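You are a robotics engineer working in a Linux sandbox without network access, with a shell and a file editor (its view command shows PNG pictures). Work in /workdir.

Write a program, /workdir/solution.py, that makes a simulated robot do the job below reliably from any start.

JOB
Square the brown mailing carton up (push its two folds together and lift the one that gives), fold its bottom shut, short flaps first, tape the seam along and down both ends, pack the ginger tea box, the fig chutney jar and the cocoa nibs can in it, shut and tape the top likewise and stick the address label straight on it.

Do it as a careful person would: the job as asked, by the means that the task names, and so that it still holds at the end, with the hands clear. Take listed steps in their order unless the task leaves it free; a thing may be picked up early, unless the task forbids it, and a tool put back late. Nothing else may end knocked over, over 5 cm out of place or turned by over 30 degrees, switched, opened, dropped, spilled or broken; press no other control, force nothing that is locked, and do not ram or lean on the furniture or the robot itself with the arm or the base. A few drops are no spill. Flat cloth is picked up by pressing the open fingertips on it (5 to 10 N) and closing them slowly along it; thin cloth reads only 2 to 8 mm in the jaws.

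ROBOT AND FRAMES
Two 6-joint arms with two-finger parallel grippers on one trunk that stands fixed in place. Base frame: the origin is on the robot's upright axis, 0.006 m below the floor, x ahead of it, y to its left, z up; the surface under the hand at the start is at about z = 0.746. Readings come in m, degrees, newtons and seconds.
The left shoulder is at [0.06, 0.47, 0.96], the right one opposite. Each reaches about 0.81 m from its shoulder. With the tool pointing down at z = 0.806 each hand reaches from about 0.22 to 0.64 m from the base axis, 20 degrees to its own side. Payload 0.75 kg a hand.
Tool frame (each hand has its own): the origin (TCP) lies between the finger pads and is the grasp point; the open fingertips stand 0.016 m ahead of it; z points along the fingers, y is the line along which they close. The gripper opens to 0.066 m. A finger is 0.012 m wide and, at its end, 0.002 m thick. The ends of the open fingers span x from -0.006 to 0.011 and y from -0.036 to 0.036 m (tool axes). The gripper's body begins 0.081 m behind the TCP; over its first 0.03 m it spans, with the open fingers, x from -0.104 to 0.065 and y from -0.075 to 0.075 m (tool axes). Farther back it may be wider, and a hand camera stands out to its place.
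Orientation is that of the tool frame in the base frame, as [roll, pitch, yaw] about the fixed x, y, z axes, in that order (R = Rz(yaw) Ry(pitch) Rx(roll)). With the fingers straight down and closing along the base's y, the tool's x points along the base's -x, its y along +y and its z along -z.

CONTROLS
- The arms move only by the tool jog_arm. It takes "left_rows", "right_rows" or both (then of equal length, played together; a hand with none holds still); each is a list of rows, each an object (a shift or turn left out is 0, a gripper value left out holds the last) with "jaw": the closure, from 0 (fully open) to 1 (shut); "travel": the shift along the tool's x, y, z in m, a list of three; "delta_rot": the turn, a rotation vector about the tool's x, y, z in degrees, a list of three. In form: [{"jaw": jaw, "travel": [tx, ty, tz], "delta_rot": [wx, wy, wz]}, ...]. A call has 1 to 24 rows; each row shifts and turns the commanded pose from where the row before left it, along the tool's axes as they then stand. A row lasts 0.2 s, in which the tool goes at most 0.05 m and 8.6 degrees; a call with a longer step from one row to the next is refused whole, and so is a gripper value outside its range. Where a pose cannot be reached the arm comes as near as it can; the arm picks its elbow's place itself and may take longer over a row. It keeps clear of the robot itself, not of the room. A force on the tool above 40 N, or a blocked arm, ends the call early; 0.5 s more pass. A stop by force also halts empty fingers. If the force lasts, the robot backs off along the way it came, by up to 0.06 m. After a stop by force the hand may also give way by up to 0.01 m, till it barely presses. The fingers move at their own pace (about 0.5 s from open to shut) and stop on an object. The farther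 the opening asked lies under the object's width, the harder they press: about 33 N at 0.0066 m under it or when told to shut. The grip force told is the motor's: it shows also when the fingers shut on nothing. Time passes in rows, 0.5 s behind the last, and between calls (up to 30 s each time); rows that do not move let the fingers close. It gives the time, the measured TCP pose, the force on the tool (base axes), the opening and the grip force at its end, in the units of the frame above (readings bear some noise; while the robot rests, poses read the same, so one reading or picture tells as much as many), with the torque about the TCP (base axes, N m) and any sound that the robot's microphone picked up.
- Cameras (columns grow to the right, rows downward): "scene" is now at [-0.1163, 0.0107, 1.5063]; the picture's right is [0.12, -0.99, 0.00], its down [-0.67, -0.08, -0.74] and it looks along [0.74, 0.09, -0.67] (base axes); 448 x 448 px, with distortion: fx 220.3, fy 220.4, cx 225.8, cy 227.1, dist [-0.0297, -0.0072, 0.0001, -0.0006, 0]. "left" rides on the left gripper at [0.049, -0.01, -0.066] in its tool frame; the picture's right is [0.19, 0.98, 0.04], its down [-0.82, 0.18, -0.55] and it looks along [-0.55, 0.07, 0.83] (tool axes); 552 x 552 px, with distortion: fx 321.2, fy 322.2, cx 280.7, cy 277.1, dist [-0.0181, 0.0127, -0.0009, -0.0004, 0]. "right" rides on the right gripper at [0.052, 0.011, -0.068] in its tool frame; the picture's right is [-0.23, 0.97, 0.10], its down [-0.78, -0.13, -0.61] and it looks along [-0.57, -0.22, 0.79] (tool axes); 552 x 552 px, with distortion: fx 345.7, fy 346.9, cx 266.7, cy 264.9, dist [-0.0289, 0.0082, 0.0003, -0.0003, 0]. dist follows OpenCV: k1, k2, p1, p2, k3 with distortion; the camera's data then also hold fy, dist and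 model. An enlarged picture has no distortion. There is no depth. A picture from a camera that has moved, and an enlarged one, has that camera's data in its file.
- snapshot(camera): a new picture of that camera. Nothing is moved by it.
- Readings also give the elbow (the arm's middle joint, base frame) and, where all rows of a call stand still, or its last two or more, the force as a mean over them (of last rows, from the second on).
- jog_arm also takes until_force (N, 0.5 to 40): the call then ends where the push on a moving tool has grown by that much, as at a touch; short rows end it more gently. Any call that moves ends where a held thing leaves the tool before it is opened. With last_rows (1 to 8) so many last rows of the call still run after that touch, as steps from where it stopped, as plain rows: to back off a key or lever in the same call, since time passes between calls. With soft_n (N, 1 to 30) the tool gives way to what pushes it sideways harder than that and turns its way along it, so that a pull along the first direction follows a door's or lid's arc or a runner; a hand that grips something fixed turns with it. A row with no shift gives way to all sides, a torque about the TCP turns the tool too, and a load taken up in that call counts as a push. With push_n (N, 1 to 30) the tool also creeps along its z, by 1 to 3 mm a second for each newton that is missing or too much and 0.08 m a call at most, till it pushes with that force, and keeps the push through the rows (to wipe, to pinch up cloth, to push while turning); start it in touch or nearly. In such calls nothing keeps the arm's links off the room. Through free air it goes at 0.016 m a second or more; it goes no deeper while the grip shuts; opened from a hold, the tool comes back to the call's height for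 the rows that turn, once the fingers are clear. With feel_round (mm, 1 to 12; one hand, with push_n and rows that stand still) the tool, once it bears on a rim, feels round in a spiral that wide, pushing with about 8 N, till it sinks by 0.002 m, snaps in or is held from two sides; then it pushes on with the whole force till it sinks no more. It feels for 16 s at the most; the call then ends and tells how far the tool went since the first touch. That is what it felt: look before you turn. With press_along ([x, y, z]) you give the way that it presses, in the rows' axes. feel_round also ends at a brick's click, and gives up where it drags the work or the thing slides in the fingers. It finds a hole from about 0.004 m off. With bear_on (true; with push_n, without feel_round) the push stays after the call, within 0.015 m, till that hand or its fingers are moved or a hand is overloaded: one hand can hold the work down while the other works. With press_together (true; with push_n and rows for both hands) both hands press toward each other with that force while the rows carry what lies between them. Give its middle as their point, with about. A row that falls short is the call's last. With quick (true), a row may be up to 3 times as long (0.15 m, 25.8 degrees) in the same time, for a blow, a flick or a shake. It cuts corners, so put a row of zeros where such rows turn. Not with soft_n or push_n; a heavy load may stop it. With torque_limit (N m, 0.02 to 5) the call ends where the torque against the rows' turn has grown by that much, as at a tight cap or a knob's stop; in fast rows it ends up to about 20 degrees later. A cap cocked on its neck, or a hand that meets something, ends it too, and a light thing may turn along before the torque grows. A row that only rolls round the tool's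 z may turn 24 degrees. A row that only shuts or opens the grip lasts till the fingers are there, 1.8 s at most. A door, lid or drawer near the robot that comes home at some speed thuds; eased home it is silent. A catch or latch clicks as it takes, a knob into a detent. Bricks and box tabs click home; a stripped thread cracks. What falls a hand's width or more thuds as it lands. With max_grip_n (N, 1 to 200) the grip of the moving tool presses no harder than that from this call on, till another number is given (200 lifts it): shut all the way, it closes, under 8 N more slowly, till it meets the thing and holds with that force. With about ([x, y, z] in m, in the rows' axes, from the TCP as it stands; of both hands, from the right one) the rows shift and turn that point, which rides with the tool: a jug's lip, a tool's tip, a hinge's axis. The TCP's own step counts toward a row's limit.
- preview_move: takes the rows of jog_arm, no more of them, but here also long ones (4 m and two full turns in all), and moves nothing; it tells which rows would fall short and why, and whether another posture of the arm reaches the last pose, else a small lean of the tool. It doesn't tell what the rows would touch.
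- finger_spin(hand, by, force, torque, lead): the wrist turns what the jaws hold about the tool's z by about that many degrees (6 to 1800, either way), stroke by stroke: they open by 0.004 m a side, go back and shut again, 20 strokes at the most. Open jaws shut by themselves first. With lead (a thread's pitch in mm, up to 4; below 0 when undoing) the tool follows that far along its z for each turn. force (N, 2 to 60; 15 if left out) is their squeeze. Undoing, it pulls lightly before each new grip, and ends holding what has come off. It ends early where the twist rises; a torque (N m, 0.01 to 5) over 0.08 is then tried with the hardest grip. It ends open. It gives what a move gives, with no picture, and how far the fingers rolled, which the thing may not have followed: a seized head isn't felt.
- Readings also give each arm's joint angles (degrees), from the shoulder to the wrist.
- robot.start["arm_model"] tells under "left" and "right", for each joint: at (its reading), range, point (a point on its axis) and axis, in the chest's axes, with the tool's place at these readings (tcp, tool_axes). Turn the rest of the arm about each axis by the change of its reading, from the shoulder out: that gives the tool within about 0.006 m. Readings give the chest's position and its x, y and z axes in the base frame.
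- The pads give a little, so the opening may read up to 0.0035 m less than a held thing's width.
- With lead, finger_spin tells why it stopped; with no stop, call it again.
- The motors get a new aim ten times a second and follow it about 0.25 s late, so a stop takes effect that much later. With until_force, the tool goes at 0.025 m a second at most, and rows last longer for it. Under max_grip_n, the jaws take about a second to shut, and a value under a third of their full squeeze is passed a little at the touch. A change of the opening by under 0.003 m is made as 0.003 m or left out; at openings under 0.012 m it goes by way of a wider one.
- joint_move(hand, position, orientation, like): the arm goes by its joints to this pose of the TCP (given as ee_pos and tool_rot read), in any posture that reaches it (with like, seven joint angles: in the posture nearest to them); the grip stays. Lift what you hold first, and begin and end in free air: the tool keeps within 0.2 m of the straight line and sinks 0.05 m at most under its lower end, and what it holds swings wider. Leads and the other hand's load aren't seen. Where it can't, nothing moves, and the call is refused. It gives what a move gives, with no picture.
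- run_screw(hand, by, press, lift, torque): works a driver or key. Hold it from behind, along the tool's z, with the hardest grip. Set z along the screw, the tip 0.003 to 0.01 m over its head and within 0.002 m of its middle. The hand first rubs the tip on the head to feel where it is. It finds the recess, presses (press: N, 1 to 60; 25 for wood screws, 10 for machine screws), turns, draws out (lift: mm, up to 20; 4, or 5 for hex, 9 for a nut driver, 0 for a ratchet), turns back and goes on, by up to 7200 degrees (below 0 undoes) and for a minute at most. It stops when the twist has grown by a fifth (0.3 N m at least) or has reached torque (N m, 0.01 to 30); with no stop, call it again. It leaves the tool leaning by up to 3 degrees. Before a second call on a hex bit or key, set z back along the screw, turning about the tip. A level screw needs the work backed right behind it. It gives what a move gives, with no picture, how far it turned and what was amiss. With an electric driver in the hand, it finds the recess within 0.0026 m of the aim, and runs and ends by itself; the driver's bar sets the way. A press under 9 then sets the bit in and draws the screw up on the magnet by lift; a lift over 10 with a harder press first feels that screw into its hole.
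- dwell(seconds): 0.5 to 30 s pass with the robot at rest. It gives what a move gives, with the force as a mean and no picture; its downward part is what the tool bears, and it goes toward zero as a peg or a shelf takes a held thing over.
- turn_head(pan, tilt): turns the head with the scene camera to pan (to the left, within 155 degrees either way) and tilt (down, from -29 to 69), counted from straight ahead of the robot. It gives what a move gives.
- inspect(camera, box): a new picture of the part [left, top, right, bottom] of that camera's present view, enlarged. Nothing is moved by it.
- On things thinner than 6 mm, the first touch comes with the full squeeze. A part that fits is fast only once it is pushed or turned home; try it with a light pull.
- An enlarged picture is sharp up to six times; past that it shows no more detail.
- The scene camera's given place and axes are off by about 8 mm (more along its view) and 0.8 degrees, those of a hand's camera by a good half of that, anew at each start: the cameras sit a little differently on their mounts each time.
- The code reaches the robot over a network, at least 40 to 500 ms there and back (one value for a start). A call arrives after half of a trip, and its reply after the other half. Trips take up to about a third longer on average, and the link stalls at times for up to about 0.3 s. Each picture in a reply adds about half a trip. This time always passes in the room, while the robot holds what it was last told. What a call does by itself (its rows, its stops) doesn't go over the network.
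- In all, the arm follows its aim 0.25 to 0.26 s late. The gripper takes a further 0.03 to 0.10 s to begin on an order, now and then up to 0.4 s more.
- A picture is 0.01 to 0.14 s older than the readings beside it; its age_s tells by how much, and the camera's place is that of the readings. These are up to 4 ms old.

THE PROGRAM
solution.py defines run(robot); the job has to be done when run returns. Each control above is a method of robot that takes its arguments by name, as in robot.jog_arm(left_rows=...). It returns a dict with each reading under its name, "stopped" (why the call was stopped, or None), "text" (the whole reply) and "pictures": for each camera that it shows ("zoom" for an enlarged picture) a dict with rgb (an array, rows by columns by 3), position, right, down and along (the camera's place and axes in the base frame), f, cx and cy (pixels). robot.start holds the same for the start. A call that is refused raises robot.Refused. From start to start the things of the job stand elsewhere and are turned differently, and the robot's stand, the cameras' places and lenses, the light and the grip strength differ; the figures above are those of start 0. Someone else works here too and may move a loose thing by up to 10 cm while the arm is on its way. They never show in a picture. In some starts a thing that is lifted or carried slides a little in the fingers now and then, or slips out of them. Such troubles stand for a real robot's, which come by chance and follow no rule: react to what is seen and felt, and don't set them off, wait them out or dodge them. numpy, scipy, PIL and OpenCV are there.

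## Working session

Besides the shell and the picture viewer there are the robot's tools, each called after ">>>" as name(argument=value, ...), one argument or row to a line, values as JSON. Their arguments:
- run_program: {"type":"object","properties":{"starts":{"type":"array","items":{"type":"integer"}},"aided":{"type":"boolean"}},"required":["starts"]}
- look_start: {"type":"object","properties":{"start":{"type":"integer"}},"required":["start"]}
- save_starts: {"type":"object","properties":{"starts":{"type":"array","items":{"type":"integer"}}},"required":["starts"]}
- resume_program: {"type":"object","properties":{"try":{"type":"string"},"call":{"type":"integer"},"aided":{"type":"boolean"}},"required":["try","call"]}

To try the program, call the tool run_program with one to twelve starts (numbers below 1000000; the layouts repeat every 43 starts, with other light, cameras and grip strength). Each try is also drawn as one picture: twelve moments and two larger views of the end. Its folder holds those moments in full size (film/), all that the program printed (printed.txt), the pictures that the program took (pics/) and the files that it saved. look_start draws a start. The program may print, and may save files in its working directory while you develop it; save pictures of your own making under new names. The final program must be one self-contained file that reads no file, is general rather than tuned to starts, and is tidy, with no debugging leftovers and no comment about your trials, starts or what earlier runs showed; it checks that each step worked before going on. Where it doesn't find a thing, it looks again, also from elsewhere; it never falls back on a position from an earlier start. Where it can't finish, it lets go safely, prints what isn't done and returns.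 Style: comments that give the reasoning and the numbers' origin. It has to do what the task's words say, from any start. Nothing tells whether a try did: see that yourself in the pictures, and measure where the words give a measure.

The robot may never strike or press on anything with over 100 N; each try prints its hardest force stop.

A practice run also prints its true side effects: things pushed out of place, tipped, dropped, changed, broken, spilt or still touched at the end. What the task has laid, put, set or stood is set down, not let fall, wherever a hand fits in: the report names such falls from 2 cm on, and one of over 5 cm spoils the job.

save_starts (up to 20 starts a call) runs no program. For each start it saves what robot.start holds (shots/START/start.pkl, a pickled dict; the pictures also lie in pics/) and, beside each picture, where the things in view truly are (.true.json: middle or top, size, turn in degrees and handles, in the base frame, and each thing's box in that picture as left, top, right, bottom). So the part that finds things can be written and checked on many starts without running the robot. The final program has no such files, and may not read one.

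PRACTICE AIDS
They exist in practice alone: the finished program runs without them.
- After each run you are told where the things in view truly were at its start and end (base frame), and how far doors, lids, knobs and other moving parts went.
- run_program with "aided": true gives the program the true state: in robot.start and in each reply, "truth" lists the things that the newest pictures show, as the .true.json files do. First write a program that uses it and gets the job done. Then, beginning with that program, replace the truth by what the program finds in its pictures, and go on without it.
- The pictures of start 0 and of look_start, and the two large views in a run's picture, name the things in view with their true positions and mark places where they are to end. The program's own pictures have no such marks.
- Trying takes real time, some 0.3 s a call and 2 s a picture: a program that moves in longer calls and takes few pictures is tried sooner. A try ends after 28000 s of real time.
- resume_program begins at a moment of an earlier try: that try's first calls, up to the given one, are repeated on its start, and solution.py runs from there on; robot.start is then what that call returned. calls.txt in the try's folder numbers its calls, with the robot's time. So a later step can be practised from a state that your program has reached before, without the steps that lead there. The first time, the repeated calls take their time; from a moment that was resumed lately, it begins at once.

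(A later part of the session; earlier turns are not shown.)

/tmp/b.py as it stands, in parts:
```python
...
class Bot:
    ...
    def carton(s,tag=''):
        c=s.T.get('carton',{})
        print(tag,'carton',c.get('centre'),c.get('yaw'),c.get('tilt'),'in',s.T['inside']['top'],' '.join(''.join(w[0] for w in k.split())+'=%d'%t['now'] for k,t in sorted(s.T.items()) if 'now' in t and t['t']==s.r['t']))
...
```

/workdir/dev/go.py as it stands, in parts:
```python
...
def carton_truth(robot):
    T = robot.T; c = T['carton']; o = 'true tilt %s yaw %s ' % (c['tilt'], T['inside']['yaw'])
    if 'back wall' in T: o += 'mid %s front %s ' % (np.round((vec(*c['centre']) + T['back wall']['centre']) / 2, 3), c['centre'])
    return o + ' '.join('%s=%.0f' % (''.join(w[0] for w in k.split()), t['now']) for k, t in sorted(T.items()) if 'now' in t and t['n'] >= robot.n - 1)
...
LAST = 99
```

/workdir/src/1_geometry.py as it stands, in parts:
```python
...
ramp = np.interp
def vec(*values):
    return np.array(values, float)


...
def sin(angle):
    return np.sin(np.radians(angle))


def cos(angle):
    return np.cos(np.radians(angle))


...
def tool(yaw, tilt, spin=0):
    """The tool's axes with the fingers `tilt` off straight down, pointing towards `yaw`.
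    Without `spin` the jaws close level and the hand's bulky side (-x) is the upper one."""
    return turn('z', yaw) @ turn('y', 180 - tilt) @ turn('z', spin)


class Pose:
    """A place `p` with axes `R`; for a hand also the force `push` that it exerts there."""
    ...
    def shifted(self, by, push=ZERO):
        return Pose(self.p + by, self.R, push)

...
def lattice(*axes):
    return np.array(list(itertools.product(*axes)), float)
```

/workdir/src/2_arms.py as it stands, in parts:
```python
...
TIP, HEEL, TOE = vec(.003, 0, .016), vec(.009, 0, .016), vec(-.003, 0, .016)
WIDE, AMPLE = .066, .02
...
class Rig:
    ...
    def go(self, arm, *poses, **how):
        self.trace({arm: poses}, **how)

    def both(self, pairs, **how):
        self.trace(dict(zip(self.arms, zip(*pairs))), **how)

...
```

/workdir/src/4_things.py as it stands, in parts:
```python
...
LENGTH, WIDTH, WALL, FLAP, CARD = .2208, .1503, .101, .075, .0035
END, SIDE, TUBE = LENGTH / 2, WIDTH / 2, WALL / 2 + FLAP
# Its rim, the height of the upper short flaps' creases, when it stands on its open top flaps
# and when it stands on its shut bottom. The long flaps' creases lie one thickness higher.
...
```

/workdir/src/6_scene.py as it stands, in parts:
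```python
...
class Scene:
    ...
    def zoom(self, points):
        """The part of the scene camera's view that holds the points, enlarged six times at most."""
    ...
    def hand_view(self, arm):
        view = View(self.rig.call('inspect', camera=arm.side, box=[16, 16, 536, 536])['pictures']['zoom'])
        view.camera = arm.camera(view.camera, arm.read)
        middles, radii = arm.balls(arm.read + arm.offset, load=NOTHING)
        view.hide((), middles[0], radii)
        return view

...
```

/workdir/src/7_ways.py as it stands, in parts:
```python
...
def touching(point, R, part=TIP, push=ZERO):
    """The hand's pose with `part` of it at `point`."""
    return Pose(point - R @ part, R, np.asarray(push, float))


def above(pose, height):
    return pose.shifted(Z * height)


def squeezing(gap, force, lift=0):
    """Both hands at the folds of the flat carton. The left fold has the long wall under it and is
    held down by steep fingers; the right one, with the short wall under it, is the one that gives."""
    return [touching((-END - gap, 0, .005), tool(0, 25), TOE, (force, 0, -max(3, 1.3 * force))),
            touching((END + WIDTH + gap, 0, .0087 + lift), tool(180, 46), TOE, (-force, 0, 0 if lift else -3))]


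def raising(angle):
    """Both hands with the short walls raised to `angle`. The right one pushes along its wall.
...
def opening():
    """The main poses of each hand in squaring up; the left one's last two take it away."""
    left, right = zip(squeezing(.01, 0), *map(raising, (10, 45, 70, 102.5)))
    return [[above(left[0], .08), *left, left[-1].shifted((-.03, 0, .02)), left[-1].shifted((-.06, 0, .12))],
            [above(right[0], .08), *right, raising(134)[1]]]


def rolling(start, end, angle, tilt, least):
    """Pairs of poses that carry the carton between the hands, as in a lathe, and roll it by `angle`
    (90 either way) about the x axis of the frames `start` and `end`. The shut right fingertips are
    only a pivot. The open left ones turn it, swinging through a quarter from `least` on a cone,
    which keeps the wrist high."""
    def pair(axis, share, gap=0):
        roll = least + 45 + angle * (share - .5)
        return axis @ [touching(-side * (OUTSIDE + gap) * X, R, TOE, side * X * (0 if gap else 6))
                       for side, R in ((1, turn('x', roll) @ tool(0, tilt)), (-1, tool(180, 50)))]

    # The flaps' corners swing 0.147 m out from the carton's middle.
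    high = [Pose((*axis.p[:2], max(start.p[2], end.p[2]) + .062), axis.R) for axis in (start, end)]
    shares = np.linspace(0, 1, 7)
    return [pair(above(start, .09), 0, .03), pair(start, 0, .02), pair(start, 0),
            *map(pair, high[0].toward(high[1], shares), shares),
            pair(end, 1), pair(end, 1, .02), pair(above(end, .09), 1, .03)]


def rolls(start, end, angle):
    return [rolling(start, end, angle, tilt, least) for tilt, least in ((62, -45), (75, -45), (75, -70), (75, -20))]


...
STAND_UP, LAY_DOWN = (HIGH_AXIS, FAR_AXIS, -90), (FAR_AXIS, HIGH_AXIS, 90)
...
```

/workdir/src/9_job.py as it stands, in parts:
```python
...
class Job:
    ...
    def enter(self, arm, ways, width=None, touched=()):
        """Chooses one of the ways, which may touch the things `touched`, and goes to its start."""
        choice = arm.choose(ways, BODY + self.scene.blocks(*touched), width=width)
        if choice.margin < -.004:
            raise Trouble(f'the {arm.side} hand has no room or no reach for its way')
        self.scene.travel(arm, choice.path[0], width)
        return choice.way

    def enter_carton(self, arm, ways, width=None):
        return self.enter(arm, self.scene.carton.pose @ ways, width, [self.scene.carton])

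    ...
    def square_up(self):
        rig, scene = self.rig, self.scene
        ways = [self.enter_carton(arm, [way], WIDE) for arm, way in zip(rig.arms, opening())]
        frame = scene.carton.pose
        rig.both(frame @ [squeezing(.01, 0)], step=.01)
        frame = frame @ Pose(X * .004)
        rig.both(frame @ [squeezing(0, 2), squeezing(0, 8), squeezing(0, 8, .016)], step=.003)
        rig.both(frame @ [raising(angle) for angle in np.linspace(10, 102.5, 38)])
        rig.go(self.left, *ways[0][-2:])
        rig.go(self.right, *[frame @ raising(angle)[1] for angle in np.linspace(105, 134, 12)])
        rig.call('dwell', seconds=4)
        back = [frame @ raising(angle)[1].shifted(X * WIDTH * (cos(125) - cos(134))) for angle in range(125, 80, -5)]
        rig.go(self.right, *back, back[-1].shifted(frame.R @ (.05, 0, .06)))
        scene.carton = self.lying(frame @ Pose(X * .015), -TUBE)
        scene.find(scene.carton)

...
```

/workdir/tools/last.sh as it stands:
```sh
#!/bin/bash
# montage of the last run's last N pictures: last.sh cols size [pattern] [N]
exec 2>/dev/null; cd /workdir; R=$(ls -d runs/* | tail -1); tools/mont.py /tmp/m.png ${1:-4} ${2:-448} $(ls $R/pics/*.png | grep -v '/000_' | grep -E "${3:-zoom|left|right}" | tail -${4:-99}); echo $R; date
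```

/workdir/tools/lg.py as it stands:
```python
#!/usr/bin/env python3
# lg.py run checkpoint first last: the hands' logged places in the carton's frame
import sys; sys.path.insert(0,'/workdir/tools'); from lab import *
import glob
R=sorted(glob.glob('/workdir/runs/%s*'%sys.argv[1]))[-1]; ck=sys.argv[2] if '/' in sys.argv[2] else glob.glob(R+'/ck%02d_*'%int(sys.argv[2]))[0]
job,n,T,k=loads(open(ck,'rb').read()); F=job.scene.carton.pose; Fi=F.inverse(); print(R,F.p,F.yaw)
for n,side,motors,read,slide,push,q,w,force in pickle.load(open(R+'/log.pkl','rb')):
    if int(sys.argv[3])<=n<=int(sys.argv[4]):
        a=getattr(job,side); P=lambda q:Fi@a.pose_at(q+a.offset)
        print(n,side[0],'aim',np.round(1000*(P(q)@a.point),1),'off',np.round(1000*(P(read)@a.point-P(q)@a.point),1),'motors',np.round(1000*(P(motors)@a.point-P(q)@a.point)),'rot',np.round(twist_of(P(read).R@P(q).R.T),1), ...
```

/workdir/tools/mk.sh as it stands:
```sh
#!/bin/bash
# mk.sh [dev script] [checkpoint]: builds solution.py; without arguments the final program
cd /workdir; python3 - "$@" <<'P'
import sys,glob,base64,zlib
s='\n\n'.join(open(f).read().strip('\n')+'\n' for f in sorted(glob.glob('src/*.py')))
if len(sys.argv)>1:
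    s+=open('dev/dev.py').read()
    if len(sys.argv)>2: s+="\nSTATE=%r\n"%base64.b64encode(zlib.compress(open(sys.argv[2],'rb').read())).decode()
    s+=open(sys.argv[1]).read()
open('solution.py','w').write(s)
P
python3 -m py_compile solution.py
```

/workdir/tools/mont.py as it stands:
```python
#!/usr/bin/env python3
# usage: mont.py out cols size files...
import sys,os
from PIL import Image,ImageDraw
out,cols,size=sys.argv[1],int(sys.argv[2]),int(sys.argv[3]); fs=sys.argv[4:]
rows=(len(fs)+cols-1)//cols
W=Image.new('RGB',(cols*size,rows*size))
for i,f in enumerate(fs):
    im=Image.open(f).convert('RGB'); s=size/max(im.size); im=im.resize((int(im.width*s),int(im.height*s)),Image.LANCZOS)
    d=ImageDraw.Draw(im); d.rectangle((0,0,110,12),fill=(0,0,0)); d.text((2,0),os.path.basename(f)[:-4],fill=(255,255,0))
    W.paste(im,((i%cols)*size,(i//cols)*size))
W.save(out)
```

```bash
cd /workdir && tools/lg.py 054 runs/053_start16/ck02_93.pkl 97 99; grep -l "push8" runs/*/printed.txt; for f in $(grep -l "push8" runs/*/printed.txt); do cut -c1-200 $f | head -24; done; grep -n "def at" -A12 old/base.py | cut -c1-200
```

```text
/workdir/runs/054_start16 [ 0.4091 -0.1012  0.7373] -82.47706285823101
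97 l aim [-125.8   -0.     2.5] off [-2.8 -2.2  0.4] motors [3. 4. 5.] rot [-0.4  0.2  0.3] push [ 0.  0. -3.] felt [ 5.9  3.7 -5. ]
97 r aim [274.9   0.    4.4] off [ 2.3 -1.   0.1] motors [2. 7. 1.] rot [ 0.2 -0.5 -0.2] push [ 0.  0. -3.] felt [  1.9  12.6 -14.4]
98 l aim [-111.8   -0.     2.5] off [ 2.4 -3.5  0.2] motors [ 8. -6.  1.] rot [ 0.2 -0.3 -0.3] push [  8.    0.  -10.4] felt [ 12.2   4.3 -11. ]
98 r aim [268.9   0.   20.4] off [-10.8  -6.9  -1.6] motors [-12.  -1.  15.] rot [-1.5  1.2  1.5] push [-8. -0.  0.] felt [ -2.7 -10.5   9.1]
runs/013_start16/printed.txt
 l t 10.5 err [-1.4  1.2  0. ] rot [ 0.2  0.2 -0.1] F [-14.2, 15.3, 7.5] w 0.0655
 r t 10.5 err [-1.  -0.9 -0.6] rot [-0.6  0.   0.3] F [-10.0, -2.7, 14.5] w 0.0659
CK pre 5
push8 carton [0.445, -0.135, 0.74] -101.0 0 in [0.401, -0.127, 0.816] bbf=0 btf=0 bw=177 fbf=0 ftf=0 lbf=0 ltf=0 lw=2 rbf=0
 l t 12.1 err [-0.7 -1.5  0.8] rot [-0.  -0.5  0.1] F [-15.5, 26.0, 6.3] w 0.0659
 r t 12.1 err [-0.5 -1.5 -0. ] rot [ 0.2 -0.1 -0.2] F [2.0, -14.4, 3.3] w 0.0659
lift8 carton [0.445, -0.135, 0.739] -101.0 0 in [0.402, -0.127, 0.816] bbf=0 btf=0 bw=170 fbf=0 ftf=0 lbf=0 ltf=0 lw=9 rbf=0
 l t 14.4 err [-1.  -1.2 -0.3] rot [ 0.1 -0.3  0.4] F [-15.7, 23.6, 6.2] w 0.0659
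 r t 14.4 err [ 0.  -0.4  1.9] rot [ 0.7 -0.   0. ] F [4.4, -15.9, -8.5] w 0.0659
CK sq 9
58:def at(p,R,off=TIP,F=0*Z): return (np.array(p,float)-R@off,R,F)
59-def near(h,p,R,q):
60-    S=ik(h,p,R)
61-    if not S: raise RuntimeError('no ik %s %s %s'%(h,p,R[:,2]))
62-    return min(S,key=lambda s:np.abs(s-q).max())
63-QOFF={'left':A(-1,.5,-.8,2.6,-.6,.2),'right':A(.4,.2,-.2,-2,-.5,-2.1)}
64-class Bot:
65-    def __init__(s,robot):
66-        s.robot=robot; s.r=robot.start; s.cams=dict(robot.start['pictures']); s.T={}
67-        if 'left_ee_pos' not in s.r: s.r=robot.dwell(seconds=.5)
68-        s.cmd={};s.des={};s.qd={};s.fr={};s.log=[];s.F={h:np.zeros(3) for h in SH}
69-        for h in SH: s.sync(h)
70-        s.note(s.r)
```

```bash
cd /workdir && cat > tools/x.sh <<'P'
#!/bin/bash
# x.sh checkpoint [LAST] < extra code: dev build with extra code, and a dry run
cd /workdir; (cat dev/go.py; echo "LAST = ${2:-99}"; cat) > /tmp/x.py; tools/mk.sh /tmp/x.py $1; OMP_NUM_THREADS=1 tools/dry.py 16 | tail -${3:-3}
P
chmod +x tools/x.sh; tools/x.sh runs/053_start16/ck02_93.pkl 0 <<'P'
def extra(self, robot):
    rig, scene = self.rig, self.scene
    ways = [self.enter_carton(arm, [way], WIDE) for arm, way in zip(rig.arms, opening())]
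    frame = scene.carton.pose
    rig.both(frame @ [squeezing(.01, 0)], step=.01)
    frame = frame @ Pose(X * .004)
    for p in [squeezing(0, 2), squeezing(0, 5), squeezing(0, 8), squeezing(0, 8, .005), squeezing(0, 8, .016)]:
        rig.both(frame @ [p], step=.003); scene.hand_view(self.right); print(robot.n, carton_truth(robot))
P
```

```text
105 true tilt 0 yaw -101.0 mid [ 0.426 -0.207  0.744] front [0.44, -0.133, 0.739] bbf=0 btf=0 bw=178 fbf=0 ftf=0 lbf=0 ltf=0 lw=2
107 true tilt 0 yaw -101.0 mid [ 0.426 -0.207  0.744] front [0.44, -0.133, 0.739] bbf=0 btf=0 bw=178 fbf=0 ftf=0 lbf=0 ltf=0 lw=2
== dry 16: 14 calls, 5 pics, sim 20 s, cpu 0 s
```

>>> resume_program(
  try="053_start16",
  call=93,
  aided=true,
)

```text
start 16: the program ran to its end; ended at 288 s after 14 calls; force stops 0; side effects: parcel is still touched; parcel right is still touched; parcel back is still touched; parcel left is still touched; picture: runs/055_start16/film.png
truly, at the start (base frame, m): brown mailing carton middle [0.44, -0.133, 0.739], turned -101.0 degrees; ginger tea box middle [0.271, 0.129, 0.766], turned -34.0 degrees; brown mailing carton inside top [0.396, -0.124, 0.815], turned -101.0 degrees; fig chutney jar middle [0.41, 0.119, 0.77], turned -80.0 degrees; cocoa nibs can middle [0.339, 0.207, 0.77], turned -114.0 degrees; address label middle [0.537, 0.135, 0.812], turned -70.0 degrees; brown mailing carton front bottom flap middle [0.352, -0.116, 0.739], turned to 0.0 degrees (shut 90.0, open 0.0); brown mailing carton back bottom flap middle [0.324, -0.263, 0.748], turned to 0.0 degrees (shut 90.0, open 0.0); brown mailing carton back wall middle [0.412, -0.28, 0.748], turned to 178.0 degrees (shut 90.0, open 0.0); brown mailing carton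 left bottom flap middle [0.363, -0.082, 0.745], turned to 0.0 degrees (shut 90.0, open 0.0); brown mailing carton left wall middle [0.446, -0.098, 0.745], turned to 2.0 degrees (shut 90.0, open 0.0); brown mailing carton front top flap middle [0.527, -0.149, 0.739], turned to 0.0 degrees (shut 90.0, open 0.0); brown mailing carton back top flap middle [0.499, -0.296, 0.748], turned to 0.0 degrees (shut 90.0, open 0.0); brown mailing carton left top flap middle [0.53, -0.114, 0.745], turned to 0.0 degrees (shut 90.0, open 0.0); label feeder middle [0.561, 0.144, 0.774], turned -70.0 degrees; carton leaflet middle [0.695, -0.222, 0.87], turned -92.0 degrees
truly, at the end (base frame, m): brown mailing carton middle [0.409, -0.105, 0.742], turned -82.0 degrees; ginger tea box middle [0.455, 0.241, 0.766], turned 60.0 degrees; brown mailing carton inside top [0.365, -0.11, 0.819], turned -82.0 degrees; fig chutney jar middle [0.234, 0.183, 0.77], turned 86.0 degrees; cocoa nibs can middle [0.339, 0.207, 0.77], turned -114.0 degrees; address label middle [0.537, 0.135, 0.812], turned -70.0 degrees; brown mailing carton left wall middle [0.404, -0.069, 0.751], turned to 4.8 degrees (shut 90.0, open 0.0); brown mailing carton right wall middle [0.434, -0.288, 0.751], turned to 4.8 degrees (shut 90.0, open 0.0); brown mailing carton left bottom flap middle [0.32, -0.081, 0.751], turned to 0.0 degrees (shut 90.0, open 0.0); brown mailing carton right bottom flap middle [0.35, -0.299, 0.751], turned to -0.0 degrees (shut 90.0, open 0.0); brown mailing carton left top flap middle [0.488, -0.058, 0.751], turned to 0.0 degrees (shut 90.0, open 0.0); brown mailing carton back wall middle [0.429, -0.253, 0.761], turned to 175.2 degrees (shut 90.0, open 0.0); brown mailing carton right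 top flap middle [0.518, -0.276, 0.751], turned to -0.0 degrees (shut 90.0, open 0.0); brown mailing carton front bottom flap middle [0.321, -0.117, 0.742], turned to 0.0 degrees (shut 90.0, open 0.0); brown mailing carton back bottom flap middle [0.341, -0.265, 0.761], turned to 0.0 degrees (shut 90.0, open 0.0); brown mailing carton front top flap middle [0.497, -0.093, 0.742], turned to 0.0 degrees (shut 90.0, open 0.0)
truly, parts that move: brown mailing carton front bottom flap turns from 90 (shut) to 0 (open) degrees: 0 at the start, 0 to 0 on the way, 0 at the end; brown mailing carton back bottom flap turns from 90 (shut) to 0 (open) degrees: 0 at the start, 0 to 0 on the way, 0 at the end; brown mailing carton back wall turns from 90 (shut) to 0 (open) degrees: 178 at the start, 175.2 to 178 on the way, 175.2 at the end; brown mailing carton left bottom flap turns from 90 (shut) to 0 (open) degrees: 0 at the start, 0 to 0 on the way, 0 at the end; brown mailing carton left wall turns from 90 (shut) to 0 (open) degrees: 2 at the start, 2 to 4.8 on the way, 4.8 at the end; brown mailing carton front top flap turns from 90 (shut) to 0 (open) degrees: 0 at the start, 0 to 0 on the way, 0 at the end; brown mailing carton back top flap turns from 90 (shut) to 0 (open) degrees: 0 at the start, 0 to 0 on the way, 0 at the end; brown mailing carton left top flap turns from 90 (shut) to 0 (open) degrees: 0 at the start, 0 to 0 on the way, 0 at the end
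  93 enter left 0.008 #0 [-48.  35.  85. -22.  40.  49.]
  94 enter right 0.016 #0 [  -8.   30.  106. -132.  -68.   46.]
99 true tilt 0 yaw -83.0 mid [ 0.418 -0.178  0.744] front [0.409, -0.104, 0.739] bbf=0 btf=0 bw=178 fbf=0 ftf=0 lbf=0 ltf=0 lw=2 rbf=-0 rtf=-0 rw=2
101 true tilt 0 yaw -83.0 mid [ 0.418 -0.179  0.744] front [0.408, -0.105, 0.74] bbf=0 bw=178 fbf=0 ftf=0 lbf=0 ltf=0 lw=2 rbf=-0 rtf=-0 rw=2
103 true tilt 0 yaw -82.0 mid [ 0.418 -0.179  0.744] front [0.408, -0.105, 0.74] bbf=0 bw=178 fbf=0 ftf=0 lbf=0 ltf=0 lw=2 rbf=-0 rtf=-0 rw=2
105 true tilt 0 yaw -82.0 mid [ 0.419 -0.178  0.744] front [0.409, -0.104, 0.739] bbf=0 bw=177 fbf=0 ftf=0 lbf=0 ltf=0 lw=3 rbf=-0 rtf=-0 rw=3
107 true tilt 1 yaw -82.0 mid [ 0.419 -0.179  0.752] front [0.409, -0.105, 0.742] bbf=0 bw=175 fbf=0 ftf=0 lbf=0 ltf=0 lw=5 rbf=-0 rtf=-0 rw=5
```

```bash
cd /workdir && tools/lg.py 055 runs/053_start16/ck02_93.pkl 97 199; tools/last.sh 3 420
```

```text
/workdir/runs/055_start16 [ 0.4091 -0.1012  0.7373] -82.47706285823101
97 l aim [-125.8   -0.     2.5] off [-4.7 -1.2 -0.2] motors [3. 4. 5.] rot [-0.1  0.6 -0. ] push [ 0.  0. -3.] felt [12.1  7.7 -7.7]
97 r aim [274.9   0.    4.4] off [ 2.2 -0.5  0.3] motors [2. 7. 1.] rot [ 0.1 -0.4 -0.2] push [ 0.  0. -3.] felt [  2.1  14.3 -15.1]
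98 l aim [-111.8   -0.     2.5] off [-0.9 -0.8  0.2] motors [7. 0. 7.] rot [ 0.3  0.3 -0.1] push [ 2.  0. -3.] felt [10.4  6.3 -5.1]
98 r aim [268.9   0.    4.4] off [ 8.1 -1.  -0.1] motors [-3.  2.  5.] rot [-0.  -0.4 -0.5] push [-2. -0. -3.] felt [-14.   -4.2  -8.5]
100 l aim [-111.8   -0.     2.5] off [ 1.4 -2.9  0.3] motors [ 8. -3.  4.] rot [0.1 0.2 0.1] push [ 5.  -0.  -6.5] felt [11.4  6.  -7.9]
100 r aim [268.9   0.    4.4] off [-0.7 -1.4  0. ] motors [-7. -0.  6.] rot [-0.1 -0.3  0.2] push [-5.  0. -3.] felt [-6.2 -5.5  0.6]
102 l aim [-111.8    0.     2.5] off [ 1.6 -2.6  0.4] motors [ 8. -6.  1.] rot [0.1 0.1 0.2] push [  8.    0.  -10.4] felt [  9.3  -0.3 -12.6]
102 r aim [268.9   0.    4.4] off [-1.  -1.3  0.4] motors [-12.  -2.   7.] rot [-0.1 -0.2  0.2] push [-8. -0. -3.] felt [-9.  -1.4 -1.5]
104 l aim [-111.8   -0.     2.5] off [ 1.5 -2.1  0.6] motors [ 8. -6.  1.] rot [-0.  -0.   0.4] push [  8.    0.  -10.4] felt [ 15.1   5.7 -12.2]
104 r aim [268.9   0.    9.4] off [-1.1 -5.9 -2.3] motors [-13.  -1.  15.] rot [-1.3  0.4  0.6] push [-8. -0.  0.] felt [-11.5  -9.3   9. ]
106 l aim [-111.8   -0.     2.5] off [ 1.5 -2.1  0.6] motors [ 8. -6.  1.] rot [ 0.  -0.   0.3] push [  8.    0.  -10.4] felt [ 14.7   6.3 -12.6]
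106 r aim [268.9   0.   20.4] off [-1.8 -4.9 -0.6] motors [-12.  -1.  15.] rot [-1.1  0.7  0.6] push [-8. -0.  0.] felt [-11.3 -10.    8.1]
runs/055_start16
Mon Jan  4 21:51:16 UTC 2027
```

View /tmp/m.png

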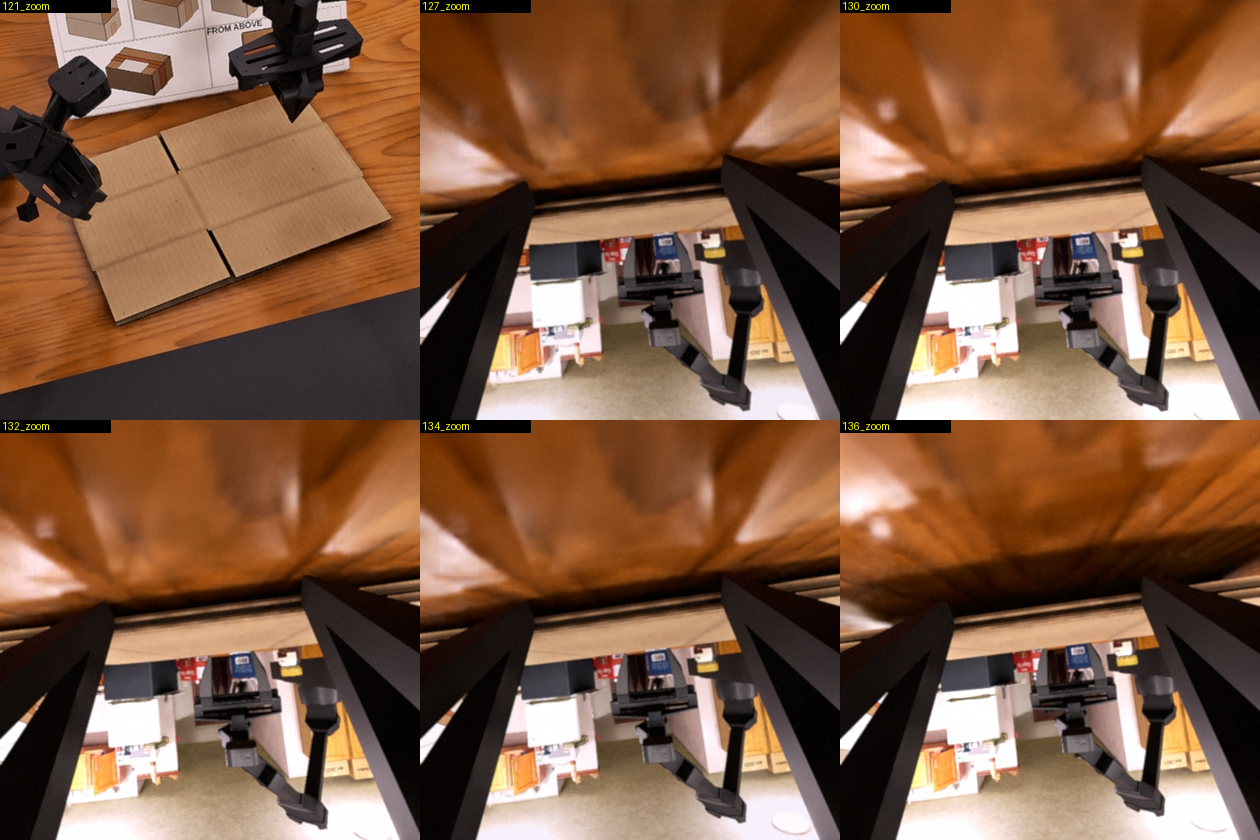

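```bash
cd /workdir && cat > /tmp/p.py <<'P'
import sys; sys.path.insert(0,'/workdir/tools'); from ed import *
cut("def squeezing(","def rolling(",'''def raising(angle, force=0, gap=0):
    """Both hands at the carton's two folds, with its short walls raised to `angle`.

    The left fold has the long wall under it: there steep fingers are a stop, borne down on the
    table so that they cannot ride over it, and later lean back from the wall that comes up. The
    right fold, with the short wall under it, is the one that gives; it is pushed along that wall.
    """
    along, force = vec(cos(angle), 0, sin(angle)), force * ramp(angle, (10, 30, 102, 120), (1, .4, .35, 0))
    tilt = ramp(angle, (45, 85), (25, 53))
    # Past 125 degrees the right hand only sinks, and the carton slides under it.
    fold = vec(END + WIDTH * max(0, cos(125) - cos(angle)), 0, CARD) + (WIDTH + gap) * along
    return [touching((-END - gap, 0, .012 * sin(tilt)), tool(0, tilt), TOE, force * max(.3, cos(angle)) * (X - Z) - 2 * Z),
            touching(fold, tool(180, ramp(angle, (15, 50, 70), (46, 30, 20))), TOE,
                     -force * along - Z * (2 + force / 3) * (angle <= FLAT))]


def opening():
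    """The main poses of each hand in squaring up; the left one's last two take it away."""
    left, right = zip(raising(FLAT, gap=.01), *map(raising, (10, 45, 70, 102.5)))
    return [[above(left[0], .08), *left, left[-1].shifted((-.03, 0, .02)), left[-1].shifted((-.06, 0, .12))],
            [above(right[0], .08), *right, raising(134)[1]]]


''')
sub("# Its rim, the height","FLAT = 2        # the angle at which its short walls lie while it is flat\n# Its rim, the height")
cut("        rig.both(frame @ [squeezing(.01, 0)]","        rig.go(self.left, *ways[0][-2:])","""        rig.both(frame @ [raising(FLAT, gap=.008)], step=.01)
        frame = frame @ Pose(X * .004)
        rig.both(frame @ [raising(FLAT, 3), raising(FLAT, 12)], step=.003)
        rig.both(frame @ [raising(angle, 12) for angle in (3, 4, 5, 6, 8, *np.linspace(10, 102.5, 38))])
""")
sub("frame @ raising(angle)[1] for angle in np.linspace(105","frame @ raising(angle, 12)[1] for angle in np.linspace(105")
P
python3 /tmp/p.py; tools/x.sh runs/053_start16/ck02_93.pkl </dev/null
```

```text
== 18 lay_gun n=269 t=602
  269 enter right 0.020 #0 [ -9.   5. 142. 115. -14. -93.]
== dry 16: 181 calls, 0 pics, sim 620 s, cpu 6 s
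```

>>> resume_program(
  try="053_start16",
  call=93,
  aided=true,
)

```text
start 16: the program ran to its end; ended at 332 s after 23 calls; force stops 0; side effects: none; picture: runs/056_start16/film.png
truly, at the start (base frame, m): brown mailing carton middle [0.44, -0.133, 0.739], turned -101.0 degrees; ginger tea box middle [0.271, 0.129, 0.766], turned -34.0 degrees; brown mailing carton inside top [0.396, -0.124, 0.815], turned -101.0 degrees; fig chutney jar middle [0.41, 0.119, 0.77], turned -80.0 degrees; cocoa nibs can middle [0.339, 0.207, 0.77], turned -114.0 degrees; address label middle [0.537, 0.135, 0.812], turned -70.0 degrees; brown mailing carton front bottom flap middle [0.352, -0.116, 0.739], turned to 0.0 degrees (shut 90.0, open 0.0); brown mailing carton back bottom flap middle [0.324, -0.263, 0.748], turned to 0.0 degrees (shut 90.0, open 0.0); brown mailing carton back wall middle [0.412, -0.28, 0.748], turned to 178.0 degrees (shut 90.0, open 0.0); brown mailing carton left bottom flap middle [0.363, -0.082, 0.745], turned to 0.0 degrees (shut 90.0, open 0.0); brown mailing carton left wall middle [0.446, -0.098, 0.745], turned to 2.0 degrees (shut 90.0, open 0.0); brown mailing carton front top flap middle [0.527, -0.149, 0.739], turned to 0.0 degrees (shut 90.0, open 0.0); brown mailing carton back top flap middle [0.499, -0.296, 0.748], turned to 0.0 degrees (shut 90.0, open 0.0); brown mailing carton left top flap middle [0.53, -0.114, 0.745], turned to 0.0 degrees (shut 90.0, open 0.0); label feeder middle [0.561, 0.144, 0.774], turned -70.0 degrees; carton leaflet middle [0.695, -0.222, 0.87], turned -92.0 degrees
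truly, at the end (base frame, m): brown mailing carton middle [0.418, -0.128, 0.739], turned -77.0 degrees; ginger tea box middle [0.455, 0.241, 0.766], turned 60.0 degrees; brown mailing carton inside top [0.374, -0.138, 0.815], turned -77.0 degrees; fig chutney jar middle [0.234, 0.183, 0.77], turned 86.0 degrees; cocoa nibs can middle [0.339, 0.207, 0.77], turned -114.0 degrees; address label middle [0.537, 0.135, 0.812], turned -70.0 degrees; brown mailing carton back wall middle [0.418, -0.13, 0.892], turned to 90.5 degrees (shut 90.0, open 0.0); brown mailing carton back bottom flap middle [0.331, -0.149, 0.892], turned to 0.0 degrees (shut 90.0, open 0.0); brown mailing carton left wall middle [0.393, -0.02, 0.816], turned to 89.5 degrees (shut 90.0, open 0.0); brown mailing carton left bottom flap middle [0.31, -0.039, 0.816], turned to 0.1 degrees (shut 90.0, open 0.0); brown mailing carton back top flap middle [0.505, -0.11, 0.892], turned to 0.0 degrees (shut 90.0, open 0.0); brown mailing carton left top flap middle [0.476, -0.001, 0.816], turned to -0.0 degrees (shut 90.0, open 0.0); brown mailing carton right wall middle [0.442, -0.238, 0.816], turned to 89.5 degrees (shut 90.0, open 0.0); brown mailing carton right bottom flap middle [0.359, -0.257, 0.815], turned to -0.0 degrees (shut 90.0, open 0.0); brown mailing carton right top flap middle [0.525, -0.22, 0.815], turned to 0.0 degrees (shut 90.0, open 0.0); brown mailing carton front bottom flap middle [0.331, -0.148, 0.739], turned to 0.1 degrees (shut 90.0, open 0.0)
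truly, parts that move: brown mailing carton front bottom flap turns from 90 (shut) to 0 (open) degrees: 0 at the start, 0 to 0.1 on the way, 0.1 at the end; brown mailing carton back bottom flap turns from 90 (shut) to 0 (open) degrees: 0 at the start, 0 to 0 on the way, 0 at the end; brown mailing carton back wall turns from 90 (shut) to 0 (open) degrees: 178 at the start, 45 to 178 on the way, 90.5 at the end; brown mailing carton left bottom flap turns from 90 (shut) to 0 (open) degrees: 0 at the start, 0 to 0.1 on the way, 0.1 at the end; brown mailing carton left wall turns from 90 (shut) to 0 (open) degrees: 2 at the start, 2 to 135 on the way, 89.5 at the end; brown mailing carton front top flap turns from 90 (shut) to 0 (open) degrees: 0 at the start, 0 to 0.2 on the way, 0.2 at the end; brown mailing carton back top flap turns from 90 (shut) to 0 (open) degrees: 0 at the start, 0 to 0 on the way, 0 at the end; brown mailing carton left top flap turns from 90 (shut) to 0 (open) degrees: 0 at the start, 0 to 0 on the way, -0 at the end
== 2 square_up n=93 t=268
  93 enter left 0.008 #0 [-48.  35.  85. -22.  40.  49.]
  94 enter right 0.016 #0 [  -8.   30.  106.   48.   68. -134.]
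  105 look carton q0.82 (0.413 -0.124 -83) moved [ 2. -4.] skew=89.1 near=-0.126
        true tilt 0 yaw -83.0 mid [ 0.41  -0.126  0.816] front [0.41, -0.126, 0.739] bbf=0 btf=0 bw=90 fbf=0 ftf=0 lbf=0 ltf=-0 lw=90 rbf=-0 rtf=0 rw=90
== 3 stand_up n=105 t=306
  105 enter left 0.020 #0 [-48.  18. 117.  29. -28.  28.]
  106 enter right 0.020 #0 [   5.   15.  105.   54.   73. -116.]
  114 look carton q0.22 (0.377 -0.192 -84) moved [12. 23.] rim=0.172 skew=84.6 left=-11.6 right=10.2 near=-4.6 far=-0.589
        true tilt 0 yaw -77.0 mid [ 0.418 -0.128  0.816] front [0.418, -0.128, 0.739] bbf=0 btf=0 bw=90 fbf=0 lbf=0 ltf=-0 lw=90 rbf=-0 rtf=0 rw=90
  115 look carton q0.55 (0.371 -0.134 -78) moved [ 6. 81.] rim=0.172 skew=94.5 left=-9.1 right=7.72 near=2.97 far=-0.252
        true tilt 0 yaw -77.0 mid [ 0.418 -0.129  0.816] front [0.418, -0.128, 0.739] bbf=0 btf=0 bw=90 fbf=0 lbf=0 ltf=-0 lw=90 rbf=-0 rtf=0 rw=90
  116 look carton q0.59 (0.371 -0.134 -78) moved [ 0. -1.] rim=0.172 skew=94.7 left=-10.7 right=7.96 near=2.4 far=-0.0288
        true tilt 0 yaw -77.0 mid [ 0.418 -0.129  0.816] front [0.418, -0.128, 0.739] bbf=0 btf=0 bw=90 fbf=0 lbf=0 ltf=-0 lw=90 rbf=-0 rtf=0 rw=90
TROUBLE the carton is not to be seen as it should be [('stand_up', 1529), ('roll', 1526), ('find', 1013)]
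```

```bash
cd /workdir && tools/lg.py 056 3 105 199; R=runs/056_start16; ls $R/film; tools/mont.py /tmp/m.png 3 448 $R/fit105_0.jpg $(ls $R/film/* | tail -5)
```

```text
/workdir/runs/056_start16 [ 0.4133 -0.1242  0.7373] -82.57929342117382
106 l aim [-144.9    3.7  203.4] off [-1.5 -2.6 -4. ] motors [ 1. -2. 19.] rot [-0.1  0.6  0.1] push [0. 0. 0.] felt [-7.8 -4.3  4.3]
107 r aim [149.5   0.  202.6] off [ 1.9 -0.4  0.1] motors [-0. -0.  3.] rot [ 0.1 -0.2  0.1] push [0. 0. 0.] felt [ 0.3 -2.6 -5.1]
108 l aim [-134.9    3.7  113.4] off [-1.7  0.4  1.9] motors [5. 2. 9.] rot [-0.  -0.2  0.1] push [0. 0. 0.] felt [ 6.7  4.2 -4.8]
108 r aim [139.5   0.  112.6] off [1.8 0.3 0.4] motors [-2.  0.  2.] rot [0.  0.1 0.1] push [0. 0. 0.] felt [-1.3 -3.9 -3.3]
109 l aim [-114.9    3.7  113.4] off [ 1.6 -1.9  3.1] motors [11. -3. 15.] rot [ 0.7 -0.6 -0.2] push [ 6. -0.  0.] felt [17.7  5.2 -5.2]
109 r aim [119.5   0.  112.6] off [ 0.2 -2.1 -0.4] motors [-10.  -2.   5.] rot [-0.5  0.2  0.3] push [-6.  0.  0.] felt [-7.6  1.6 -3.2]
111 l aim [-36.3 -37.  183.8] off [ 2.5 -0.4  8.6] motors [ 6.  2. 17.] rot [ 0.6 -1.1  0.3] push [6.  0.7 0. ] felt [ 9.4  7.2 -4.4]
111 r aim [196.2  -6.4 182.9] off [-6.6 -4.9  1.5] motors [-6. -0.  7.] rot [-0.2  0.2  1.3] push [-6.  -0.7  0. ] felt [ 3.  11.4 -0.1]
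112 l aim [-56.1 -39.3 121.8] off [15.7  0.1 73. ] motors [ 2.  3. 24.] rot [ 4.7 -7.7 -1. ] push [0. 0. 0.] felt [-13.7  -4.5 -28.4]
112 r aim [216.1  -4.1 120.9] off [ 0.7 -0.8 -2.2] motors [2. 4. 5.] rot [-0.1 -0.1  0.5] push [0. 0. 0.] felt [ 2.5  8.9 -2.2]
113 l aim [-66.1 -40.5 211.8] off [-2.1  0.1 -7. ] motors [ 1.  3. 25.] rot [0.1 0.4 0.3] push [0. 0. 0.] felt [-1.6 -1.   6. ]
113 r aim [226.   -3.  210.9] off [-0.1 -2.3 -4. ] motors [ 2.  3. 16.] rot [-0.4 -0.4  0.2] push [0. 0. 0.] felt [0.9 2.4 7.2]
00_268s.png
01_268s.png
02_282s.png
03_282s.png
04_298s.png
05_298s.png
06_314s.png
07_314s.png
08_331s.png
09_331s.png
10_332s.png
11_332s.png
```

View /tmp/m.png

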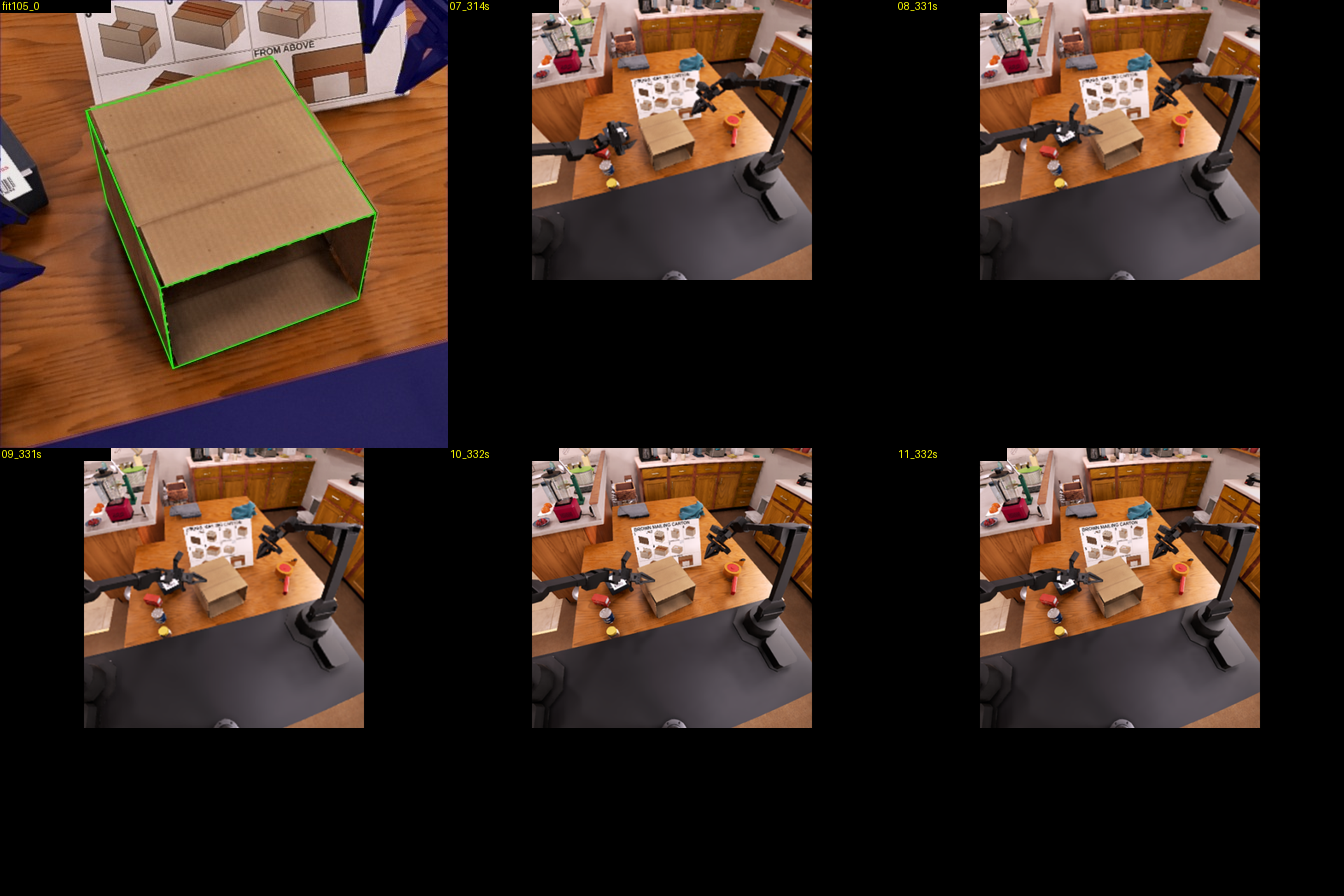

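```bash
cd /workdir && cat old/e9.py; ls runs/056_start16/ck*; tail -3 runs/056_start16/calls.txt; tools/x.sh runs/056_start16/ck03_105.pkl 0 <<'P'
def extra(self, robot):
    rig, scene = self.rig, self.scene
    before, after, angle = STAND_UP; seen = scene.carton.seen
    variants = rolls(seen.pose @ before, self.work.pose @ after, angle)
    left = self.enter(self.left, [[pair[0] for pair in pairs] for pairs in variants], WIDE, [scene.carton])
    right = self.enter(self.right, [[pair[1] for pair in variants[0]]], 0, [scene.carton])
    pairs = list(zip(left, right))
    rig.both(pairs[1:2])
    for p in pairs[2:-3]:
        rig.both([p], step=.005); scene.zoom(seen.pose @ lattice((-.17, .25), (-.12, .12), (0, .22))); print(robot.n, carton_truth(robot))
P
```

```text
def run(robot):
    b=begin(robot); c=b.T['carton']; zt=b.zt
    u=hd(c['yaw']); v=np.cross(Z,u); M=(A(*c['centre'])+b.T['back wall']['centre'])/2
    def look(tag): b.zoom(M+Z*.05+u*.04,.27); b.carton(tag); b.st('left'); b.st('right')
    def hold(M,roll,gap=0,f=5):
        out=[]
        for s in (1,-1):
            R=rot(u,roll)@frame(s*u,s*v)
            out.append(at(M+rot(u,roll)@Z*.04-s*u*(.114+gap),R,TIP,s*u*f))
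        return tuple(out)
    M2=A(*M[:2],zt+.126)+u*.04-v*.05
    way=[hold(M,0,.015,0),hold(M,0),hold(M2+Z*.05,0)]+[hold(M2+Z*.05,-a) for a in range(10,91,10)]+[hold(M2,-90)]
    for i,h in enumerate(SH): enter(b,h,[x[i] for x in way])
    b.both(way[0]); b.both(way[1],v=.005); look('grip')
    b.both(*way[2:-1],v=.015); look('rolled')
    b.both(way[-1],v=.008); look('down')
    b.both(hold(M2,-90,.02,0),v=.005); b.both((Z*.18,Z*.18)); look('free')
    ck(b,'stood')
runs/056_start16/ck03_105.pkl
114 330.5 s inspect
115 331.3 s inspect
116 332.2 s inspect
122 true tilt 0 yaw -101.0 mid [ 0.426 -0.207  0.744] front [0.44, -0.133, 0.739] bbf=0 btf=0 bw=178 fbf=0 ftf=0 lbf=0 ltf=0 lw=2
124 true tilt 0 yaw -101.0 mid [ 0.426 -0.207  0.744] front [0.44, -0.133, 0.739] bbf=0 btf=0 bw=178 fbf=0 ftf=0 lbf=0 ltf=0 lw=2
== dry 16: 19 calls, 8 pics, sim 31 s, cpu 1 s
```

>>> resume_program(
  try="056_start16",
  call=105,
  aided=true,
)

```text
start 16: the program ran to its end; ended at 338 s after 19 calls; force stops 0; side effects: parcel back is still touched; picture: runs/057_start16/film.png
truly, at the start (base frame, m): brown mailing carton middle [0.44, -0.133, 0.739], turned -101.0 degrees; ginger tea box middle [0.271, 0.129, 0.766], turned -34.0 degrees; brown mailing carton inside top [0.396, -0.124, 0.815], turned -101.0 degrees; fig chutney jar middle [0.41, 0.119, 0.77], turned -80.0 degrees; cocoa nibs can middle [0.339, 0.207, 0.77], turned -114.0 degrees; address label middle [0.537, 0.135, 0.812], turned -70.0 degrees; brown mailing carton front bottom flap middle [0.352, -0.116, 0.739], turned to 0.0 degrees (shut 90.0, open 0.0); brown mailing carton back bottom flap middle [0.324, -0.263, 0.748], turned to 0.0 degrees (shut 90.0, open 0.0);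 brown mailing carton back wall middle [0.412, -0.28, 0.748], turned to 178.0 degrees (shut 90.0, open 0.0); brown mailing carton left bottom flap middle [0.363, -0.082, 0.745], turned to 0.0 degrees (shut 90.0, open 0.0); brown mailing carton left wall middle [0.446, -0.098, 0.745], turned to 2.0 degrees (shut 90.0, open 0.0); brown mailing carton front top flap middle [0.527, -0.149, 0.739], turned to 0.0 degrees (shut 90.0, open 0.0); brown mailing carton back top flap middle [0.499, -0.296, 0.748], turned to 0.0 degrees (shut 90.0, open 0.0); brown mailing carton left top flap middle [0.53, -0.114, 0.745], turned to 0.0 degrees (shut 90.0, open 0.0); label feeder middle [0.561, 0.144, 0.774], turned -70.0 degrees; carton leaflet middle [0.695, -0.222, 0.87], turned -92.0 degrees
truly, at the end (base frame, m): brown mailing carton middle [0.415, -0.13, 0.739], turned -77.0 degrees; ginger tea box middle [0.455, 0.241, 0.766], turned 60.0 degrees; brown mailing carton inside top [0.372, -0.14, 0.815], turned -77.0 degrees; fig chutney jar middle [0.234, 0.183, 0.77], turned 86.0 degrees; cocoa nibs can middle [0.339, 0.207, 0.77], turned -114.0 degrees; address label middle [0.537, 0.135, 0.812], turned -70.0 degrees; brown mailing carton back wall middle [0.416, -0.134, 0.892], turned to 91.7 degrees (shut 90.0, open 0.0); brown mailing carton back bottom flap middle [0.33, -0.153, 0.892], turned to 0.0 degrees (shut 90.0, open 0.0); brown mailing carton left wall middle [0.392, -0.023, 0.816], turned to 88.3 degrees (shut 90.0, open 0.0); brown mailing carton left bottom flap middle [0.309, -0.041, 0.816], turned to 0.1 degrees (shut 90.0, open 0.0); brown mailing carton back top flap middle [0.503, -0.115, 0.892], turned to 0.0 degrees (shut 90.0, open 0.0); brown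 mailing carton right wall middle [0.44, -0.241, 0.816], turned to 88.3 degrees (shut 90.0, open 0.0); brown mailing carton right bottom flap middle [0.357, -0.26, 0.815], turned to -0.0 degrees (shut 90.0, open 0.0); brown mailing carton left top flap middle [0.475, -0.004, 0.816], turned to -0.0 degrees (shut 90.0, open 0.0); brown mailing carton right top flap middle [0.523, -0.223, 0.815], turned to 0.0 degrees (shut 90.0, open 0.0); brown mailing carton front bottom flap middle [0.329, -0.149, 0.739], turned to 0.1 degrees (shut 90.0, open 0.0)
truly, parts that move: brown mailing carton front bottom flap turns from 90 (shut) to 0 (open) degrees: 0 at the start, 0 to 0.1 on the way, 0.1 at the end; brown mailing carton back bottom flap turns from 90 (shut) to 0 (open) degrees: 0 at the start, 0 to 0 on the way, 0 at the end; brown mailing carton back wall turns from 90 (shut) to 0 (open) degrees: 178 at the start, 45 to 178 on the way, 91.7 at the end; brown mailing carton left bottom flap turns from 90 (shut) to 0 (open) degrees: 0 at the start, 0 to 0.1 on the way, 0.1 at the end; brown mailing carton left wall turns from 90 (shut) to 0 (open) degrees: 2 at the start, 2 to 135 on the way, 88.3 at the end; brown mailing carton front top flap turns from 90 (shut) to 0 (open) degrees: 0 at the start, 0 to 0.2 on the way, 0.2 at the end; brown mailing carton back top flap turns from 90 (shut) to 0 (open) degrees: 0 at the start, 0 to 0 on the way, 0 at the end; brown mailing carton left top flap turns from 90 (shut) to 0 (open) degrees: 0 at the start, 0 to 0 on the way, -0 at the end
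  105 enter left 0.020 #0 [-48.  18. 117.  29. -28.  27.]
  106 enter right 0.020 #0 [   5.   15.  105.   54.   73. -116.]
110 true tilt 0 yaw -82.0 mid [ 0.411 -0.124  0.816] front [0.411, -0.124, 0.739] bbf=0 btf=0 bw=90 fbf=0 lbf=0 ltf=-0 lw=90 rbf=-0 rtf=0 rw=90
112 true tilt 0 yaw -77.0 mid [ 0.416 -0.13   0.816] front [0.415, -0.13, 0.739] bbf=0 btf=0 bw=90 fbf=0 lbf=0 ltf=-0 lw=90 rbf=-0 rtf=0 rw=90
114 true tilt 0 yaw -77.0 mid [ 0.416 -0.13   0.816] front [0.415, -0.13, 0.739] bbf=0 btf=0 bw=90 fbf=0 lbf=0 ltf=-0 lw=90 rbf=-0 rtf=0 rw=90
116 true tilt 0 yaw -77.0 mid [ 0.416 -0.13   0.816] front [0.415, -0.13, 0.739] bbf=0 btf=0 bw=90 fbf=0 lbf=0 ltf=-0 lw=90 rbf=-0 rtf=0 rw=90
118 true tilt 0 yaw -77.0 mid [ 0.416 -0.13   0.816] front [0.415, -0.13, 0.739] bbf=0 btf=0 bw=90 fbf=0 lbf=0 ltf=-0 lw=90 rbf=-0 rtf=0 rw=90
120 true tilt 0 yaw -77.0 mid [ 0.416 -0.13   0.816] front [0.415, -0.13, 0.739] bbf=0 btf=0 bw=90 fbf=0 lbf=0 ltf=-0 lw=90 rbf=-0 rtf=0 rw=90
122 true tilt 0 yaw -77.0 mid [ 0.416 -0.13   0.816] front [0.415, -0.13, 0.739] bbf=0 btf=0 bw=90 fbf=0 lbf=0 ltf=-0 lw=90 rbf=-0 rtf=0 rw=90
124 true tilt 0 yaw -77.0 mid [ 0.416 -0.132  0.816] front [0.415, -0.13, 0.739] bbf=0 btf=0 bw=92 fbf=0 lbf=0 ltf=-0 lw=88 rbf=-0 rtf=0 rw=88
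```

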